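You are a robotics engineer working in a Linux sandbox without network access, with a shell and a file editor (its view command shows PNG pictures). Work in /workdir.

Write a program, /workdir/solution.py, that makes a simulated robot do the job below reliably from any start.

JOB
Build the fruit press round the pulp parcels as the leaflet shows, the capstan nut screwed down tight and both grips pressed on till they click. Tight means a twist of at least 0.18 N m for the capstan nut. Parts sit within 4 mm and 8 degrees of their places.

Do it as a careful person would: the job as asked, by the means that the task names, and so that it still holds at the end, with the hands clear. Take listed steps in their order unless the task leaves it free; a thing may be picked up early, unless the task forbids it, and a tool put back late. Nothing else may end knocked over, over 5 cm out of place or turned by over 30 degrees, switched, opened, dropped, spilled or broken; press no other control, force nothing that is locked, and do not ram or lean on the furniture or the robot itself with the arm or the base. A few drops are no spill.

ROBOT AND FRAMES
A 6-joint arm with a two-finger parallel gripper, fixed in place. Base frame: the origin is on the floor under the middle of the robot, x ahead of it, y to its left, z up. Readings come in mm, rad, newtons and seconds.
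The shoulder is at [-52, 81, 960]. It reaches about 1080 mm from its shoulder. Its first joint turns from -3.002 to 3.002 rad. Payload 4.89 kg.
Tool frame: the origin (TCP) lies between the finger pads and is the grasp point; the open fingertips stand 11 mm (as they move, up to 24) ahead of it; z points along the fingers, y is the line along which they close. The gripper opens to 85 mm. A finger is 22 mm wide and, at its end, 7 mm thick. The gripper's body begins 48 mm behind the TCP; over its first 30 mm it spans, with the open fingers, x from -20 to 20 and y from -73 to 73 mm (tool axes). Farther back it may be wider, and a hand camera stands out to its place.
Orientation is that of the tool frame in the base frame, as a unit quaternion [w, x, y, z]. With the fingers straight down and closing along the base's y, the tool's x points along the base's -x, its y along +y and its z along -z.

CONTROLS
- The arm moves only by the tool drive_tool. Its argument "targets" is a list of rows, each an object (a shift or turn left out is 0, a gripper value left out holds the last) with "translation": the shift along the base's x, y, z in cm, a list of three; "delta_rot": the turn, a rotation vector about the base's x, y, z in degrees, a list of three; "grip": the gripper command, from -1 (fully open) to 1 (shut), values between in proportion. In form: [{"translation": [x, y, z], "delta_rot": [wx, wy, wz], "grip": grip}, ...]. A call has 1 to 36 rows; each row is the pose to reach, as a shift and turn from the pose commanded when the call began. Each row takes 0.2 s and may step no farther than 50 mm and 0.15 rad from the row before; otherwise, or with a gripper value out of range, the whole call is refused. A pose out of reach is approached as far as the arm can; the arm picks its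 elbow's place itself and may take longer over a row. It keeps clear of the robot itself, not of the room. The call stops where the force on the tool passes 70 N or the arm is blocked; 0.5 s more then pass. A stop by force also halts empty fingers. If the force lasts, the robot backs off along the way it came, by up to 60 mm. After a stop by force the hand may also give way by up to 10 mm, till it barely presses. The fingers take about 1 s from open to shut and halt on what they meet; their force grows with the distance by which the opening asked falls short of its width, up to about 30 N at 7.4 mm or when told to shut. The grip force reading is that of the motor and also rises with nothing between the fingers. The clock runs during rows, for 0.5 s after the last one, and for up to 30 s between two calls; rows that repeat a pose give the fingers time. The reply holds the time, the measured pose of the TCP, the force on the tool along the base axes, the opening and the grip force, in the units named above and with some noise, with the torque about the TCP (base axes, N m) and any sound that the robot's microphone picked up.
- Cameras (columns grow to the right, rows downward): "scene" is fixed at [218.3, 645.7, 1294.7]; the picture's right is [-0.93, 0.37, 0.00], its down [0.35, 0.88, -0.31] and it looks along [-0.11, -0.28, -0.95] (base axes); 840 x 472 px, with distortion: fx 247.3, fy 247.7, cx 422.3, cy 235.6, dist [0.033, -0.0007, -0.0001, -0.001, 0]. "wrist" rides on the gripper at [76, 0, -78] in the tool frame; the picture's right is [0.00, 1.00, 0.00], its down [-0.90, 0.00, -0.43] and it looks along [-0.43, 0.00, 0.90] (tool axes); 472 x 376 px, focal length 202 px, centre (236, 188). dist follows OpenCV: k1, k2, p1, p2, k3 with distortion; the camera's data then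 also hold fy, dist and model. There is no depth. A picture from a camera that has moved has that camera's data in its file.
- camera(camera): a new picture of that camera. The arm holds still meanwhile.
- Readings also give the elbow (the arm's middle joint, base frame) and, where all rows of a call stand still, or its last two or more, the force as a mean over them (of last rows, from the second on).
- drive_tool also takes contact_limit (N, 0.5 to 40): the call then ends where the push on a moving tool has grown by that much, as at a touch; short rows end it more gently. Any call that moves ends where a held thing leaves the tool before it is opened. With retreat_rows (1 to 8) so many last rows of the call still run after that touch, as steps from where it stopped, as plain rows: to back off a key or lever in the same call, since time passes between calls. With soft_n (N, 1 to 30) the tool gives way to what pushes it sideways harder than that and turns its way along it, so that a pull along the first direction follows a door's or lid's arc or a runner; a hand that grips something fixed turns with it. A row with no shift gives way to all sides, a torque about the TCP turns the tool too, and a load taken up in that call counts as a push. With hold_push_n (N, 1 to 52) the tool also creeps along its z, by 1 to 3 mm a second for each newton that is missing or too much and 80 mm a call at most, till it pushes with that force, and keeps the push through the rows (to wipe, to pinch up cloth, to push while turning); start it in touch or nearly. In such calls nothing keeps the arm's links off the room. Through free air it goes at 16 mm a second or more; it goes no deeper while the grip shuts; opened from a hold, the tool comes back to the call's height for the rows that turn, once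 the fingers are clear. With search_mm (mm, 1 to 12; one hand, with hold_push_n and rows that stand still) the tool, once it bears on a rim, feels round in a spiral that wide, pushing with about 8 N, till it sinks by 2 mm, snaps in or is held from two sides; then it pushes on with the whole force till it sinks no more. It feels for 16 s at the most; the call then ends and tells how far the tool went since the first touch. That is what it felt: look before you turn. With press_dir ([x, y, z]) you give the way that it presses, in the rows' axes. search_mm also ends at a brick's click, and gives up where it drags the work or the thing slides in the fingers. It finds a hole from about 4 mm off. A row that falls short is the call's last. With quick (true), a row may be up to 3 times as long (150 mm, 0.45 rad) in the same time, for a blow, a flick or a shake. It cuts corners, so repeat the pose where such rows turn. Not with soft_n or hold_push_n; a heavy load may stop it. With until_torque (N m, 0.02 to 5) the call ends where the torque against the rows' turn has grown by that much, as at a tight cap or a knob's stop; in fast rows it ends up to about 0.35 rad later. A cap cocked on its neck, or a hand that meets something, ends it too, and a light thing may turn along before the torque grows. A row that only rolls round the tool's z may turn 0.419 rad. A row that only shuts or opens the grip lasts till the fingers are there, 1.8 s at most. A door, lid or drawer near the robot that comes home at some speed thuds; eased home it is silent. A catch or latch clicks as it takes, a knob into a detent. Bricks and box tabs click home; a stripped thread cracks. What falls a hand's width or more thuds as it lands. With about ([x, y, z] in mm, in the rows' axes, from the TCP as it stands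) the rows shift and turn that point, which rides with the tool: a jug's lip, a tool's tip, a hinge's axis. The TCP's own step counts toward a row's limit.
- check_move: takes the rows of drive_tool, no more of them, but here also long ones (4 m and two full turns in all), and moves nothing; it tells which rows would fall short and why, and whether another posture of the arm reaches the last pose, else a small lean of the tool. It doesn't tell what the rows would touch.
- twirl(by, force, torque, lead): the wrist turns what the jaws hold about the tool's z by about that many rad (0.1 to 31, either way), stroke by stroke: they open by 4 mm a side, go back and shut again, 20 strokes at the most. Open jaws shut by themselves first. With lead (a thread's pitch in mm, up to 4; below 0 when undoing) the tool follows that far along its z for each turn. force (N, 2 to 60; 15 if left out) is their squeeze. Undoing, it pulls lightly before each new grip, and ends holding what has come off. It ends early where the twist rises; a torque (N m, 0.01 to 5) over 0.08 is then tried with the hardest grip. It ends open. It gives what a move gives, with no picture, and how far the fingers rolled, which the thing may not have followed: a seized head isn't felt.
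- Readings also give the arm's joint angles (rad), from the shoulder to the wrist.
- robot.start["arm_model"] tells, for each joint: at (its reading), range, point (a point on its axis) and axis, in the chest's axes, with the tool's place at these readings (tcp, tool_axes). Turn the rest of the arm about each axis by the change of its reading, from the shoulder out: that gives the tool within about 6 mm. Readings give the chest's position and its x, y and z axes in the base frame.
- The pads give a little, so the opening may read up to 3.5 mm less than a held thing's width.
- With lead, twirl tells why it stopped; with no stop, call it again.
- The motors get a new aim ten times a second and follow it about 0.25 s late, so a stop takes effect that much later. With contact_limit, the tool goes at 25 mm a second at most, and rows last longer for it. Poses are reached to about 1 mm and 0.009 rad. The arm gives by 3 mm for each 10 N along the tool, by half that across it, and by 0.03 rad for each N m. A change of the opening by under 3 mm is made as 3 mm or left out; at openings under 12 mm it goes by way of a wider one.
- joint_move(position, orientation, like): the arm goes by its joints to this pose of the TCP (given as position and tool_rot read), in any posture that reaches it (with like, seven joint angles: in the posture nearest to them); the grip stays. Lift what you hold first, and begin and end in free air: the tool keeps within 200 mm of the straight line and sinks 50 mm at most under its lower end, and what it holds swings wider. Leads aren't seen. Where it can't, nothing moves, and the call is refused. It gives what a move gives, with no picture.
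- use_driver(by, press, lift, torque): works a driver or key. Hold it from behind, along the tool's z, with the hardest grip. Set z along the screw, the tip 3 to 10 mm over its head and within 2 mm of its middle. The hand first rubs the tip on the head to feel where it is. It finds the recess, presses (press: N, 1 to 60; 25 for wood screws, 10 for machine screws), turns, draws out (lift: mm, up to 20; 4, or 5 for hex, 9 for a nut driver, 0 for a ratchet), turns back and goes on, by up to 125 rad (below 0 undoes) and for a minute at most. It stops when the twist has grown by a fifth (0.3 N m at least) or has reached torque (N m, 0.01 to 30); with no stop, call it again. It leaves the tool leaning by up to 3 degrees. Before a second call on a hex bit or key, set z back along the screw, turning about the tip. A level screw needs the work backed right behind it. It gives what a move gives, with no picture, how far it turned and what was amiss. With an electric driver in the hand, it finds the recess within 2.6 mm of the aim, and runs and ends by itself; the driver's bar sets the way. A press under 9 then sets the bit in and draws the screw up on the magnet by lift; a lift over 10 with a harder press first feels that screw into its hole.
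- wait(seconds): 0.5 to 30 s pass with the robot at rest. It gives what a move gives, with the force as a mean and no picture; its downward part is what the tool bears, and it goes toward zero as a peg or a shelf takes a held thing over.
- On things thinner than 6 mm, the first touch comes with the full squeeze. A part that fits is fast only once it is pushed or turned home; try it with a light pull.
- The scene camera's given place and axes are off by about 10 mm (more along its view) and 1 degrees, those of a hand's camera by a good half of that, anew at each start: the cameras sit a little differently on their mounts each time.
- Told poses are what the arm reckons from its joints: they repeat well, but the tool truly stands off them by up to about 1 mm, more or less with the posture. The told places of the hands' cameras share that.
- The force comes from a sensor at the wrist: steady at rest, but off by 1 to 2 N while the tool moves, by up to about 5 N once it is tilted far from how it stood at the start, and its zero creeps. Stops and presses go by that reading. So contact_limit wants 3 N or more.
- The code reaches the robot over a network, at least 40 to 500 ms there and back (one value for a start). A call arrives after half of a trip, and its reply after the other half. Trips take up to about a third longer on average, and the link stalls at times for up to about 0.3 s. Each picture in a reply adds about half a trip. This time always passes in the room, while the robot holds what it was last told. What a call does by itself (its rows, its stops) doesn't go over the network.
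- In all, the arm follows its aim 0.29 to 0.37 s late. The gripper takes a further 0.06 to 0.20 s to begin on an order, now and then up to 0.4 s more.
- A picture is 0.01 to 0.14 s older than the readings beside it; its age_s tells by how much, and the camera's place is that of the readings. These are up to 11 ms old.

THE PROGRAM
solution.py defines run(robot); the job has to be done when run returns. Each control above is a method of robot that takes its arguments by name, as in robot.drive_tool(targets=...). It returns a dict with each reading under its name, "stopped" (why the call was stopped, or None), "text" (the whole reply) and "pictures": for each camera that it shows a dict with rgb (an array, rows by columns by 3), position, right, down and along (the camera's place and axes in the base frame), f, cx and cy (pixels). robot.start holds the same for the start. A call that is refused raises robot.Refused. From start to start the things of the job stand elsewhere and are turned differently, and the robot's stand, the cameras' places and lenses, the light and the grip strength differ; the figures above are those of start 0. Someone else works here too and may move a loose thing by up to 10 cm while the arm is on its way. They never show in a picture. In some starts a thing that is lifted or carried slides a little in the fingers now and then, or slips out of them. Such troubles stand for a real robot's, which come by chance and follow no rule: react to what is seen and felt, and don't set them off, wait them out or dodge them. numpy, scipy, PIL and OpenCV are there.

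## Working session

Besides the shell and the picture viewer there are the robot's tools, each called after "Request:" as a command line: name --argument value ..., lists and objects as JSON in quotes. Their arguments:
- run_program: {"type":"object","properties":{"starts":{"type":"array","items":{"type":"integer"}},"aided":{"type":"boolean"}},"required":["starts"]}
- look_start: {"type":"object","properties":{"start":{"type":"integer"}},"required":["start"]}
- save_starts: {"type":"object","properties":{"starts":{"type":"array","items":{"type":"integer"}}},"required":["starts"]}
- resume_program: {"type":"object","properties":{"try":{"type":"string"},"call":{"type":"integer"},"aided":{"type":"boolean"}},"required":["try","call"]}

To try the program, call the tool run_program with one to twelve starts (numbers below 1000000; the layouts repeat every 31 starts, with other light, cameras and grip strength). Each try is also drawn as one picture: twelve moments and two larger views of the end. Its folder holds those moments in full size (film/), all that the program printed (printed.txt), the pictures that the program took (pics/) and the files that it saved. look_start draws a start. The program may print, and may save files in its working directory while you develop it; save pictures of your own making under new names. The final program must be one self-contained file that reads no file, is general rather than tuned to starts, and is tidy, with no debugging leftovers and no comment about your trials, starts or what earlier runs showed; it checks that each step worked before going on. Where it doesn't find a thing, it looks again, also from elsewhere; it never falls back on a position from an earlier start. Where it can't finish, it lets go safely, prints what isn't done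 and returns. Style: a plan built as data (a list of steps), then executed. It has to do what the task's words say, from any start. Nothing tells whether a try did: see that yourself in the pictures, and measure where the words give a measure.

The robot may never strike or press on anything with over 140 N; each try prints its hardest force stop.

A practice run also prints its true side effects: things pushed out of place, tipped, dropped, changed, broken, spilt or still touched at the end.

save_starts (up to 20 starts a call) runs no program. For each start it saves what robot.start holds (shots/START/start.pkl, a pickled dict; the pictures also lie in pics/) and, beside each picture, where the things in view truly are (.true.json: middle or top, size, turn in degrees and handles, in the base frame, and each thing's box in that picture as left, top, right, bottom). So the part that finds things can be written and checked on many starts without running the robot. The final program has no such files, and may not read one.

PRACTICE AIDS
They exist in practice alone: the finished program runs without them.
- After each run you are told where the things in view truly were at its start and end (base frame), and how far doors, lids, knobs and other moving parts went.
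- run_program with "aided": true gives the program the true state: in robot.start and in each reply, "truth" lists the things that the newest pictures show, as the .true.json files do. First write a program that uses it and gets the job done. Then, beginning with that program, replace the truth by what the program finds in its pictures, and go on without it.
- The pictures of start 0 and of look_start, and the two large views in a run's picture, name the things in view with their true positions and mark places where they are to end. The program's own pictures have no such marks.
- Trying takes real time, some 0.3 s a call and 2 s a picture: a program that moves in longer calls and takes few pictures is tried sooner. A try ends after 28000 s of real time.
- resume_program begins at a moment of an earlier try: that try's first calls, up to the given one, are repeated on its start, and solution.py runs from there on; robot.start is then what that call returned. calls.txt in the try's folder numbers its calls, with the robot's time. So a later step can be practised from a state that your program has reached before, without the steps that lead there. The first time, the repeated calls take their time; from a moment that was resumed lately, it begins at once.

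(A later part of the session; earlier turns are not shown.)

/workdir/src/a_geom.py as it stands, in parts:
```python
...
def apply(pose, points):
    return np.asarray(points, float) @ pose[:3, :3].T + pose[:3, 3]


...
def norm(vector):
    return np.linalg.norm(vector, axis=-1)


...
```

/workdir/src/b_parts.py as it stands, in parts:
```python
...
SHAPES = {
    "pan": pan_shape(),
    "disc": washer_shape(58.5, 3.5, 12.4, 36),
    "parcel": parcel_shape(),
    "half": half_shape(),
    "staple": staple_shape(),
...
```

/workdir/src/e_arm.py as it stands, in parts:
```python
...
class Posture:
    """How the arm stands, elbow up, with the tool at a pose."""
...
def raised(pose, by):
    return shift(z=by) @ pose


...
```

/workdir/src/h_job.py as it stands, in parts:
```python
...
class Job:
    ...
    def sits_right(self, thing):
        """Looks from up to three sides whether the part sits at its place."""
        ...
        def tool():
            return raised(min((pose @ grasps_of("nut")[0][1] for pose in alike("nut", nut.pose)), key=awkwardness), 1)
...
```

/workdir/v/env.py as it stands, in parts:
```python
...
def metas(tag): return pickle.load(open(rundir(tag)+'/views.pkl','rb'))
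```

```bash
cd /workdir && cat > v/tr <<'E'
#!/bin/bash
# troubles of a run: v/tr TAG [from] [count]
grep -h 'DROP\|!!!\|move \|left the tool\|fallen\|leant\|search_mm\|sits_right.*False' /workdir/runs/*$1/log.txt | grep -v 'Setback the arm was stopped: \(test\|stopped in row .*left the\)' | sed 's/back \[0. 0. 0.\] //; s/ cpu [0-9.]*$//; s/ [0-9]*s\]/]/; s/drive_tool.*left the tool.*/SLIP/; s/  */ /g; s/\. / /g; s/\.\]/]/g' | awk -F'[][]' -v a=${2:-0} '$2+0>=a' | head -${3:-45} | cut -c1-170
E
chmod +x v/tr; for s in 3 16; do echo == $s; v/tr 030_start$s; done
```

```text
== 3
[45] move disc lean 0 cost 3.9 tilt 46 cam low w 25 -> press tilt 46 lean 0 at [ 696 -205 759] r 668
[53] DROP disc row 12/19 bottom 166 from axis 101
[63] fallen disc score 0.29 lean 34 bottom 10.6 at [ 558 -556 797] up [0.3 0.5 0.8]
[85] fallen disc score 0.00 lean 0 bottom 0.0 at [ 0 0 757] up [0 0 1]
[91] fallen disc score 0.00 lean 0 bottom 0.0 at [ 0 0 757] up [0 0 1]
[97] fallen disc score 0.00 lean 0 bottom 0.0 at [ 0 0 757] up [0 0 1]
[103] fallen disc score 0.19 lean 129 bottom 16.7 at [1027 -113 792] up [ 0.7 -0.3 -0.6]
[109] fallen disc score 0.35 lean 44 bottom 0.0 at [ 867 -180 792] up [-0.6 0.3 0.7]
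[115] fallen disc score 0.00 lean 0 bottom 0.0 at [ 0 0 757] up [0 0 1]
[121] fallen disc score 0.00 lean 0 bottom 0.0 at [ 0 0 757] up [0 0 1]
[127] fallen disc score 0.05 lean 147 bottom 77.0 at [ 544 -523 838] up [ 0.5 0 -0.8]
[133] fallen disc score 0.32 lean 89 bottom 0.0 at [ 610 -645 798] up [-0.4 0.9 0 ]
[139] fallen disc score 0.00 lean 0 bottom 0.0 at [ 0 0 757] up [0 0 1]
[145] fallen disc score 0.00 lean 0 bottom 0.0 at [ 0 0 757] up [0 0 1]
[145] !!!!! Trouble a disc was not found
== 16
[37] move disc lean 0 cost 4.0 tilt 46 cam low w 25 -> press tilt 46 lean 0 at [540 391 758] r 619
[45] DROP disc row 5/20 bottom 25 from axis 210
[55] fallen disc score 1.10 lean 0 bottom 0.0 at [604 326 757] up [0 0 1]
[55] move disc lean 0 cost 4.9 tilt 46 cam low w 25 -> press tilt 46 lean 0 at [604 326 757] r 634
[73] move parcel lean 0 cost 5.1 tilt 28 cam low w 41 -> press tilt 28 lean 0 at [804 335 769] r 816
[81] SLIP
[90] fallen parcel score 1.07 lean 0 bottom 0.0 at [804 296 768] up [ 0 -0 1]
[90] move parcel lean 0 cost 5.8 tilt 28 cam high w 41 -> press tilt 28 lean 0 at [830 525 768] r 931
[108] move parcel lean 0 cost 6.1 tilt 14 cam high w 41 -> press tilt 14 lean 0 at [804 296 768] r 800
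[126] move half lean 0 cost 3.6 tilt 38 cam low w 10 -> press tilt 38 lean 0 at [530 612 783] r 772
[134] DROP half row 27/28 bottom 182 from axis 68
[144] fallen half score 0.49 lean 129 bottom 50.8 at [768 149 872] up [-0.4 0.7 -0.6]
[150] fallen half score 0.00 lean 0 bottom 0.0 at [ 0 -3 782] up [0 0 1]
[172] fallen half score 0.36 lean 63 bottom 34.9 at [779 184 860] up [0.7 0.6 0.5]
[178] fallen half score 0.43 lean 14 bottom 52.4 at [782 120 844] up [ 0.2 -0.1 1 ]
[184] fallen half score 0.00 lean 0 bottom 0.0 at [ 0 -3 782] up [0 0 1]
[190] fallen half score 0.79 lean 7 bottom 55.6 at [775 139 842] up [ 0.1 -0.1 1 ]
[196] fallen half score 0.00 lean 0 bottom 0.0 at [ 0 -3 782] up [0 0 1]
[196] move half lean 7 cost 4.0 tilt 35 cam high w 10 -> press tilt 38 lean 0 at [775 139 842] r 728
[204] DROP half row 10/11 bottom 181 from axis 67
[214] fallen half score 0.44 lean 148 bottom 83.5 at [752 146 883] up [ 0.1 0.5 -0.8]
[220] fallen half score 0.00 lean 0 bottom 0.0 at [ 0 -3 782] up [0 0 1]
[242] fallen half score 0.00 lean 0 bottom 0.0 at [ 0 -3 782] up [0 0 1]
[248] fallen half score 0.87 lean 171 bottom 58.1 at [763 145 844] up [-0.1 -0.1 -1 ]
[254] fallen half score 0.00 lean 0 bottom 0.0 at [ 0 -3 782] up [0 0 1]
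[254] !!!!! Trouble there is no way to take hold of the half
```

```bash
cd /workdir && v/tr 030_start9 0 75
```

```text
[37] move disc lean 0 cost 3.9 tilt 46 cam low w 25 -> press tilt 46 lean 0 at [561 380 759] r 629
[55] move parcel lean 0 cost 4.4 tilt 28 cam low w 41 -> press tilt 28 lean 0 at [727 253 768] r 713
[63] DROP parcel row 8/19 bottom 105 from axis 110
[73] fallen parcel score 1.11 lean 90 bottom 0.0 at [654 213 761] up [-0.3 -1 0 ]
[73] move parcel lean 0 cost 5.4 tilt 28 cam low w 41 -> press tilt 28 lean 0 at [460 71 769] r 406
[81] DROP parcel row 23/25 bottom 182 from axis 50
[91] fallen parcel score 1.13 lean 65 bottom 54.8 at [616 -46 824] up [ 0.1 -0.9 0.4]
[91] move parcel lean 65 cost 15.0 tilt 73 cam high w 41 back [ 13 -41 13] -> [528 219 741] tilt 33 lean 5 at [616 -46 824] r 558
[114] fallen parcel score 1.08 lean 0 bottom 0.0 at [530 217 769] up [ 0 -0 1]
[114] move parcel lean 0 cost 5.7 tilt 28 cam low w 41 -> press tilt 28 lean 0 at [530 217 769] r 517
[132] move parcel lean 90 cost 16.9 tilt 7 cam high w 58 -> [619 290 753] tilt 70 lean 24 at [654 213 761] r 631
[154] fallen parcel score 1.08 lean 90 bottom 0.0 at [577 307 761] up [ 0.2 -1 0 ]
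[154] move parcel lean 90 cost 15.8 tilt 51 cam high w 58 -> [554 323 757] tilt 62 lean 30 at [577 307 761] r 601
[176] fallen parcel score 1.11 lean 87 bottom 0.0 at [547 371 762] up [-0.2 -1 0.1]
[176] move parcel lean 87 cost 17.4 tilt 43 cam low w 58 -> [582 334 765] tilt 71 lean 33 at [547 371 762] r 612
[187] drive_tool {'contact_limit': 6.0} z 793.4 F [-0.5, 0.8, -6.2] T [0.3, 0.47, 0.04] op 58.3 25.4 the forearm leant on something, up to 42 N|hardest press of base, tru
[188] drive_tool {} z 793.3 F [-0.1, 0.9, -4.4] T [0.32, 0.5, 0.08] op 66.8 0.1 mean force: [-0.15, 0.64, -4.47]|the forearm leant on something, up to 42 N|hardest press 
[189] drive_tool {'contact_limit': 6.0} z 790.3 F [0.5, 0.2, -3.2] T [0.29, 0.39, 0.04] op 66.8 0.0 the forearm leant on something, up to 38 N|hardest press of base, trun
[197] fallen parcel score 1.12 lean 89 bottom 0.0 at [574 377 761] up [-0.2 -1 0 ]
[197] move parcel lean 89 cost 15.7 tilt 43 cam high w 58 -> [571 320 756] tilt 69 lean 23 at [574 377 761] r 637
[205] DROP parcel row 13/21 bottom 25 from axis 301
[214] fallen parcel score 1.04 lean 90 bottom 0.0 at [546 333 761] up [-0.3 -1 0 ]
[214] move parcel lean 90 cost 16.9 tilt 37 cam low w 58 -> [580 330 757] tilt 72 lean 27 at [546 333 761] r 589
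[225] drive_tool {'contact_limit': 6.0} z 800.7 F [0.8, 0.7, -5.4] T [0.3, 0.31, 0.15] op 58.0 25.2 the forearm leant on something, up to 62 N|hardest press of base, trun
[226] drive_tool {} z 800.6 F [0.8, 0.8, -3.8] T [0.33, 0.41, 0.15] op 66.4 0.1 mean force: [0.54, 0.59, -4.29]|the forearm leant on something, up to 62 N|hardest press o
[227] drive_tool {'contact_limit': 6.0} z 794.2 F [0.7, 0.5, -3.1] T [0.25, 0.38, 0.1] op 66.4 0.2 the forearm leant on something, up to 56 N|hardest press of base, trunk
[235] fallen parcel score 1.09 lean 87 bottom 0.0 at [575 370 762] up [-0.3 -1 0 ]
[235] move parcel lean 87 cost 15.1 tilt 19 cam low w 58 -> [554 323 757] tilt 64 lean 30 at [575 370 762] r 634
[256] fallen parcel score 1.10 lean 89 bottom 0.0 at [559 370 762] up [ 0.2 -1 0 ]
[256] move parcel lean 89 cost 14.8 tilt 53 cam high w 58 -> [614 291 758] tilt 66 lean 25 at [559 370 762] r 621
[278] fallen parcel score 1.05 lean 90 bottom 0.0 at [666 280 761] up [ 0.2 -1 0 ]
[278] move parcel lean 90 cost 17.1 tilt 9 cam high w 58 -> [780 258 757] tilt 72 lean 27 at [666 280 761] r 668
[299] fallen parcel score 1.13 lean 89 bottom 0.0 at [607 344 762] up [-0.3 -1 0 ]
[299] move parcel lean 89 cost 15.6 tilt 38 cam low w 58 -> [571 320 756] tilt 69 lean 23 at [607 344 762] r 646
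[320] fallen parcel score 1.04 lean 88 bottom 0.0 at [531 317 762] up [-0.3 -1 0 ]
[320] move parcel lean 88 cost 16.9 tilt 41 cam low w 58 -> [571 320 756] tilt 69 lean 23 at [531 317 762] r 568
[331] drive_tool {'contact_limit': 6.0} z 794.9 F [0.2, 1.2, -5.3] T [0.26, 0.45, 0.17] op 58.3 25.8 the forearm leant on something, up to 7 N|hardest press of base, trun
[332] drive_tool {} z 794.5 F [0.3, 1.1, -3.6] T [0.24, 0.4, 0.13] op 66.8 0.2 mean force: [0.39, 0.82, -4.19]|the forearm leant on something, up to 7 N|hardest press of 
[333] drive_tool {'contact_limit': 6.0} z 793.9 F [0.4, 0.8, -4.3] T [0.34, 0.46, 0.12] op 66.8 0.1 the forearm leant on something, up to 5 N|hardest press of base, trunk
[334] !!!!! Setback the parcel could not be brought to the press
[343] fallen parcel score 1.04 lean 90 bottom 0.0 at [528 308 761] up [-0.2 -1 0 ]
[343] move parcel lean 90 cost 16.8 tilt 38 cam high w 58 -> [564 276 759] tilt 65 lean 32 at [528 308 761] r 561
[364] fallen parcel score 1.01 lean 87 bottom 0.0 at [595 233 762] up [ 0.2 -1 0.1]
[364] move parcel lean 87 cost 18.7 tilt 28 cam high w 58 -> [778 257 758] tilt 71 lean 25 at [595 233 762] r 583
[385] fallen parcel score 1.10 lean 88 bottom 0.0 at [579 177 762] up [-0.3 -1 0 ]
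[385] move parcel lean 88 cost 23.6 tilt 63 cam high w 58 back [36 18 21] -> [760 218 758] tilt 69 lean 25 at [579 177 762] r 549
[408] fallen parcel score 1.13 lean 89 bottom 0.0 at [783 262 762] up [ 0.3 -1 0 ]
[408] move parcel lean 89 cost 17.4 tilt 33 cam low w 58 -> [722 235 758] tilt 70 lean 25 at [783 262 762] r 769
[429] fallen parcel score 1.10 lean 87 bottom 0.0 at [731 285 762] up [-0.2 -1 0 ]
[429] move parcel lean 87 cost 21.9 tilt 29 cam low w 58 -> [759 215 752] tilt 68 lean 26 at [731 285 762] r 729
[437] drive_tool {} z 818.2 F [0.3, 1.4, -4.0] T [0.13, 0.08, 0.09] op 58.3 25.5 the forearm leant on something, up to 21 N|hardest press of base, trunk or arm so far: 62
[450] fallen parcel score 1.08 lean 89 bottom 0.0 at [755 264 761] up [-0.2 -1 0 ]
[450] move parcel lean 89 cost 16.3 tilt 2 cam high w 58 -> [702 256 756] tilt 60 lean 36 at [755 264 761] r 743
[464] !!!!! Setback the parcel could not be brought to the press
[473] fallen parcel score 1.09 lean 88 bottom 0.0 at [751 253 762] up [-0.3 -1 0 ]
[473] move parcel lean 88 cost 17.4 tilt 20 cam low w 58 -> [769 250 753] tilt 67 lean 24 at [751 253 762] r 736
[477] drive_tool {'contact_limit': 6.0} z 791.2 F [0.5, 0.5, 0.9] T [-0.14, 0.07, 0.03] op 73.3 0.1 the forearm leant on something, up to 73 N|hardest press of base, trun
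[477] !!!!! Setback the hand met something on its way in to the parcel
[478] wait {'seconds': 0.5} z 791.2 F [0.2, 0.1, 0.5] T [-0.07, 0.03, 0.02] op 73.3 0.1 mean force: [0.31, 0.33, 0.69]|the forearm leant on something, up to 8 N|hardest p
[479] drive_tool {} z 862.4 F [0.4, 0.5, 0.2] T [-0.09, 0.05, -0.01] op 73.3 0.1 the forearm leant on something, up to 8 N|hardest press of base, trunk or arm so far: 73 
[486] fallen parcel score 1.11 lean 88 bottom 0.0 at [751 253 762] up [-0.3 -1 0 ]
[486] move parcel lean 88 cost 18.2 tilt 10 cam high w 58 -> [619 290 753] tilt 69 lean 24 at [751 253 762] r 736
[507] fallen parcel score 1.09 lean 90 bottom 0.0 at [574 309 761] up [ 0.2 -1 0 ]
[507] move parcel lean 90 cost 16.7 tilt 51 cam high w 58 -> [554 323 757] tilt 63 lean 30 at [574 309 761] r 600
[529] fallen parcel score 1.12 lean 88 bottom 0.0 at [557 371 762] up [ 0.2 -1 0 ]
[529] move parcel lean 88 cost 16.8 tilt 53 cam low w 58 -> [577 324 758] tilt 66 lean 25 at [557 371 762] r 620
[551] fallen parcel score 1.14 lean 88 bottom 0.0 at [597 375 762] up [ 0.2 -1 0 ]
[551] move parcel lean 88 cost 18.2 tilt 22 cam low w 58 -> [582 334 765] tilt 69 lean 33 at [597 375 762] r 655
[572] fallen parcel score 1.12 lean 88 bottom 0.0 at [570 377 762] up [-0.3 -1 0 ]
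[572] move parcel lean 88 cost 16.5 tilt 26 cam low w 58 -> [554 323 757] tilt 62 lean 30 at [570 377 762] r 634
[593] fallen parcel score 1.12 lean 87 bottom 0.0 at [564 369 762] up [ 0.2 -1 0.1]
[593] move parcel lean 87 cost 16.2 tilt 54 cam high w 58 -> [614 291 758] tilt 66 lean 25 at [564 369 762] r 624
[608] !!!!! Setback the parcel could not be brought to the press
[617] fallen parcel score 1.12 lean 88 bottom 0.0 at [667 288 762] up [-0.3 -1 0 ]
[617] move parcel lean 88 cost 17.4 tilt 32 cam high w 58 -> [619 291 756] tilt 70 lean 23 at [667 288 762] r 672
```

```bash
cd /workdir && grep -h leant runs/030_start*/log.txt | sed 's/.*the forearm/the forearm/' | sort | uniq -c | sort -rn | head -3; v/tr 030_start22 0 42; cd v; cat > t15.py <<'E'
from env import *
M=metas('030_start9')
for n,dz in ((185,-20),(223,-20),(329,-20),(438,0),(475,-50)):
    m=M[n];T=raised(m['tool'],dz);P=Posture(T)
    print(n,T[:3,3].round(),T[:3,2].round(2),'slack %.0f roll %.2f'%(P.slack,P.roll))
    for i,(a,b,r) in enumerate(P.links):
        best=[]
        for k,L in m['things'].items():
            for kind,pose in L:
                c=apply(pose,SHAPES[kind].skin);s=np.clip((c-a)@(b-a)/((b-a)@(b-a)),0,1);d=norm(c-a-s[:,None]*(b-a));best.append((int(d.min()),kind,float(s[d.argmin()].round(2))))
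        print('   link',i,a.round(),b.round(),sorted(best)[:1])
E
python3 t15.py
```

```text
      3 the forearm leant on something, up to 8 N|hardest press of base, trunk or arm so far: 73 N|stops so far: 1
      2 the forearm leant on something, up to 7 N|hardest press of base, trunk or arm so far: 62 N
      2 the forearm leant on something, up to 62 N|hardest press of base, trunk or arm so far: 62 N
[49] move disc lean 0 cost 3.9 tilt 46 cam low w 25 -> press tilt 46 lean 0 at [621 192 759] r 593
[57] DROP disc row 12/18 bottom 199 from axis 96
[67] fallen disc score 1.09 lean 38 bottom 0.0 at [707 139 789] up [-0.4 0.5 0.8]
[67] move disc lean 38 cost 10.9 tilt 3 cam high w 25 -> [636 125 739] tilt 39 lean 0 at [707 139 789] r 662
[80] move disc lean 0 cost 4.9 tilt 46 cam low w 25 -> press tilt 46 lean 0 at [636 125 757] r 590
[99] move parcel lean 0 cost 4.8 tilt 28 cam low w 41 -> press tilt 28 lean 0 at [761 292 768] r 760
[107] DROP parcel row 8/21 bottom 105 from axis 125
[117] fallen parcel score 1.04 lean 89 bottom 0.0 at [761 210 761] up [-0 1 0]
[117] move parcel lean 0 cost 7.1 tilt 28 cam low w 41 -> press tilt 28 lean 0 at [967 410 769] r 995
[125] DROP parcel row 6/23 bottom 24 from axis 244
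[135] fallen parcel score 1.07 lean 0 bottom 0.0 at [924 280 768] up [0 0 1]
[135] move parcel lean 0 cost 5.5 tilt 28 cam low w 41 -> press tilt 28 lean 0 at [924 280 768] r 908
[153] move parcel lean 89 cost 19.9 tilt 21 cam high w 58 -> [650 233 768] tilt 72 lean 36 at [761 210 761] r 732
[174] fallen parcel score 0.92 lean 90 bottom 0.0 at [671 102 761] up [-0.3 -1 0 ]
[180] fallen parcel score 0.91 lean 89 bottom 0.0 at [671 103 762] up [-0.2 -1 0 ]
[180] move parcel lean 89 cost 15.1 tilt 48 cam low w 58 -> [626 72 756] tilt 68 lean 23 at [671 103 762] r 620
[201] fallen parcel score 0.95 lean 88 bottom 0.0 at [585 92 761] up [-0.2 -1 0 ]
[201] move parcel lean 88 cost 16.4 tilt 48 cam high w 58 -> [645 132 761] tilt 67 lean 30 at [585 92 761] r 533
[222] fallen parcel score 0.97 lean 87 bottom 0.0 at [653 176 762] up [-0.2 -1 0 ]
[222] move parcel lean 87 cost 16.9 tilt 29 cam high w 58 -> [626 131 756] tilt 71 lean 23 at [653 176 762] r 618
[244] fallen parcel score 1.04 lean 90 bottom 0.0 at [602 170 761] up [-0.3 -1 0 ]
[244] move parcel lean 90 cost 14.8 tilt 51 cam high w 58 -> [626 72 756] tilt 68 lean 23 at [602 170 761] r 568
[252] DROP parcel row 4/17 bottom 26 from axis 259
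[261] fallen parcel score 0.97 lean 90 bottom 0.0 at [599 153 760] up [ 0 -1 0]
[261] move parcel lean 90 cost 16.0 tilt 47 cam high w 58 -> [641 131 758] tilt 69 lean 25 at [599 153 760] r 560
[282] fallen parcel score 0.96 lean 88 bottom 0.0 at [676 171 762] up [ 0.2 -1 0 ]
[282] move parcel lean 88 cost 16.2 tilt 36 cam low w 58 -> [641 131 758] tilt 69 lean 25 at [676 171 762] r 639
[303] fallen parcel score 0.94 lean 89 bottom 0.0 at [675 153 761] up [ 0.2 -1 0 ]
[303] move parcel lean 89 cost 16.2 tilt 25 cam low w 58 -> [645 228 761] tilt 66 lean 30 at [675 153 761] r 633
[324] fallen parcel score 0.98 lean 90 bottom 0.0 at [661 272 761] up [-0.2 -1 0 ]
[324] move parcel lean 90 cost 18.2 tilt 24 cam low w 58 -> [671 264 757] tilt 63 lean 30 at [661 272 761] r 660
[345] fallen parcel score 0.95 lean 88 bottom 0.0 at [661 315 761] up [-0.2 -1 0 ]
[345] move parcel lean 88 cost 17.0 tilt 28 cam high w 58 back [21 2 40] -> [671 264 757] tilt 62 lean 30 at [661 315 761] r 679
[367] fallen parcel score 1.02 lean 89 bottom 0.0 at [676 312 761] up [-0.2 -1 0 ]
[367] move parcel lean 89 cost 16.2 tilt 3 cam high w 58 -> [667 270 756] tilt 61 lean 36 at [676 312 761] r 691
[381] !!!!! Setback the parcel could not be brought to the press
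[390] fallen parcel score 1.00 lean 88 bottom 0.0 at [703 300 762] up [ 0.3 -1 0 ]
[390] move parcel lean 88 cost 17.1 tilt 12 cam high w 58 -> [643 131 757] tilt 70 lean 27 at [703 300 762] r 709
[411] fallen parcel score 0.97 lean 89 bottom 0.0 at [663 177 761] up [ 0.2 -1 0 ]
[411] move parcel lean 89 cost 16.8 tilt 36 cam low w 58 -> [641 131 758] tilt 69 lean 25 at [663 177 761] r 629
[433] fallen parcel score 0.96 lean 89 bottom 0.0 at [677 164 761] up [ 0.3 -1 0 ]
[433] move parcel lean 89 cost 15.7 tilt 51 cam high w 58 -> [719 242 758] tilt 66 lean 25 at [677 164 761] r 638
185 [577. 314. 797.] [-0.7   0.65 -0.3 ] slack 167 roll 1.37
   link 0 [ 406.    6. 1207.] [711. -19. 961.] [(73, 'pan', 0.84)]
   link 1 [ 404.   46. 1207.] [709.  51. 961.] [(61, 'pan', 0.85)]
   link 2 [711. -19. 961.] [706. 155. 961.] [(80, 'pan', 0.3)]
   link 3 [692. 155. 993.] [746. 156. 869.] [(99, 'pan', 1.0)]
   link 4 [ 405.   11. 1207.] [ 400.  171. 1207.] [(333, 'pan', 0.07)]
223 [594. 329. 802.] [-0.61  0.73 -0.31] slack 180 roll 1.60
   link 0 [ 397.    4. 1219.] [698. -23. 966.] [(73, 'pan', 0.88)]
   link 1 [ 396.   44. 1219.] [696.  47. 966.] [(56, 'pan', 0.89)]
   link 2 [698. -23. 966.] [693. 151. 966.] [(68, 'pan', 0.32)]
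   link 3 [677. 151. 997.] [740. 152. 878.] [(100, 'pan', 1.0)]
   link 4 [ 397.    9. 1219.] [ 393.  169. 1219.] [(347, 'pan', 0.09)]
329 [579. 301. 802.] [-0.65  0.66 -0.38] slack 190 roll -1.06
   link 0 [ 387.   -2. 1231.] [688. -34. 979.] [(83, 'pan', 0.91)]
   link 1 [ 387.   38. 1231.] [687.  36. 979.] [(58, 'pan', 0.93)]
   link 2 [688. -34. 979.] [686. 140. 979.] [(64, 'pan', 0.38)]
   link 3 [ 668.  140. 1009.] [736. 141. 893.] [(104, 'pan', 1.0)]
   link 4 [ 387.    3. 1231.] [ 386.  163. 1231.] [(363, 'pan', 0.15)]
438 [777. 209. 818.] [-0.23  0.91 -0.35] slack 122 roll 1.96
   link 0 [ 414.  -72. 1185.] [ 735. -169.  979.] [(187, 'pan', 0.69)]
   link 1 [ 421.  -33. 1185.] [ 748. -100.  979.] [(139, 'pan', 0.72)]
   link 2 [ 735. -169.  979.] [767.   2. 979.] [(142, 'pan', 1.0)]
   link 3 [ 744.    7. 1005.] [833. -10. 904.] [(118, 'leaflet', 1.0)]
   link 4 [ 414.  -67. 1185.] [ 444.   90. 1185.] [(296, 'pan', 0.84)]
475 [746. 227. 788.] [ 0.02  0.34 -0.94] slack 231 roll -1.36
   link 0 [ 349.   -0. 1272.] [ 644.  -30. 1013.] [(84, 'pan', 1.0)]
   link 1 [ 348.   40. 1272.] [ 643.   40. 1013.] [(62, 'pan', 1.0)]
   link 2 [ 644.  -30. 1013.] [ 641.  144. 1013.] [(62, 'pan', 0.35)]
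   link 3 [ 606.  143. 1012.] [ 741.  145. 1015.] [(124, 'pan', 0.11)]
   link 4 [ 349.    5. 1272.] [ 346.  165. 1272.] [(419, 'pan', 0.13)]
```

```bash
cd /workdir && ls && wc -l src/*.py solution.py && cat build.sh
```

```text
__pycache__
build.sh
d16
d9
lg
pics
runs
shots
solution.py
src
src_bak1
src_bak2
src_bak3
src_bak4
start0
v
   239 src/a_geom.py
   146 src/b_parts.py
    67 src/base.py
   102 src/c_fit.py
   340 src/d_find.py
   200 src/e_arm.py
   410 src/f_plan.py
   295 src/g_scene.py
   466 src/h_job.py
    21 src/x1.py
    24 src/x2.py
    16 src/x3.py
     8 src/x4.py
    25 src/x5.py
    19 src/x6.py
   108 src/z_debug.py
  2327 solution.py
  4813 total
#!/bin/bash
# ./build.sh final | ./build.sh [STOP] [state.pkl] | EXTRA=src/x.py ./build.sh
cd /workdir; cat src/[a-h]_*.py > solution.py
if [ "$1" != final ]; then
  cat $EXTRA /dev/null src/z_debug.py >> solution.py
  echo "STOP = ${1:-None}" >> solution.py
  if [ -n "$2" ]; then python3 -c "
import pickle,sys;b=open('$2','rb').read();print('RESUME = pickle.loads(%r)'%b);print('resume at call',pickle.loads(b)['call'],file=sys.stderr)" >> solution.py; else echo "RESUME = None" >> solution.py; fi
fi
python3 -m py_compile solution.py
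```

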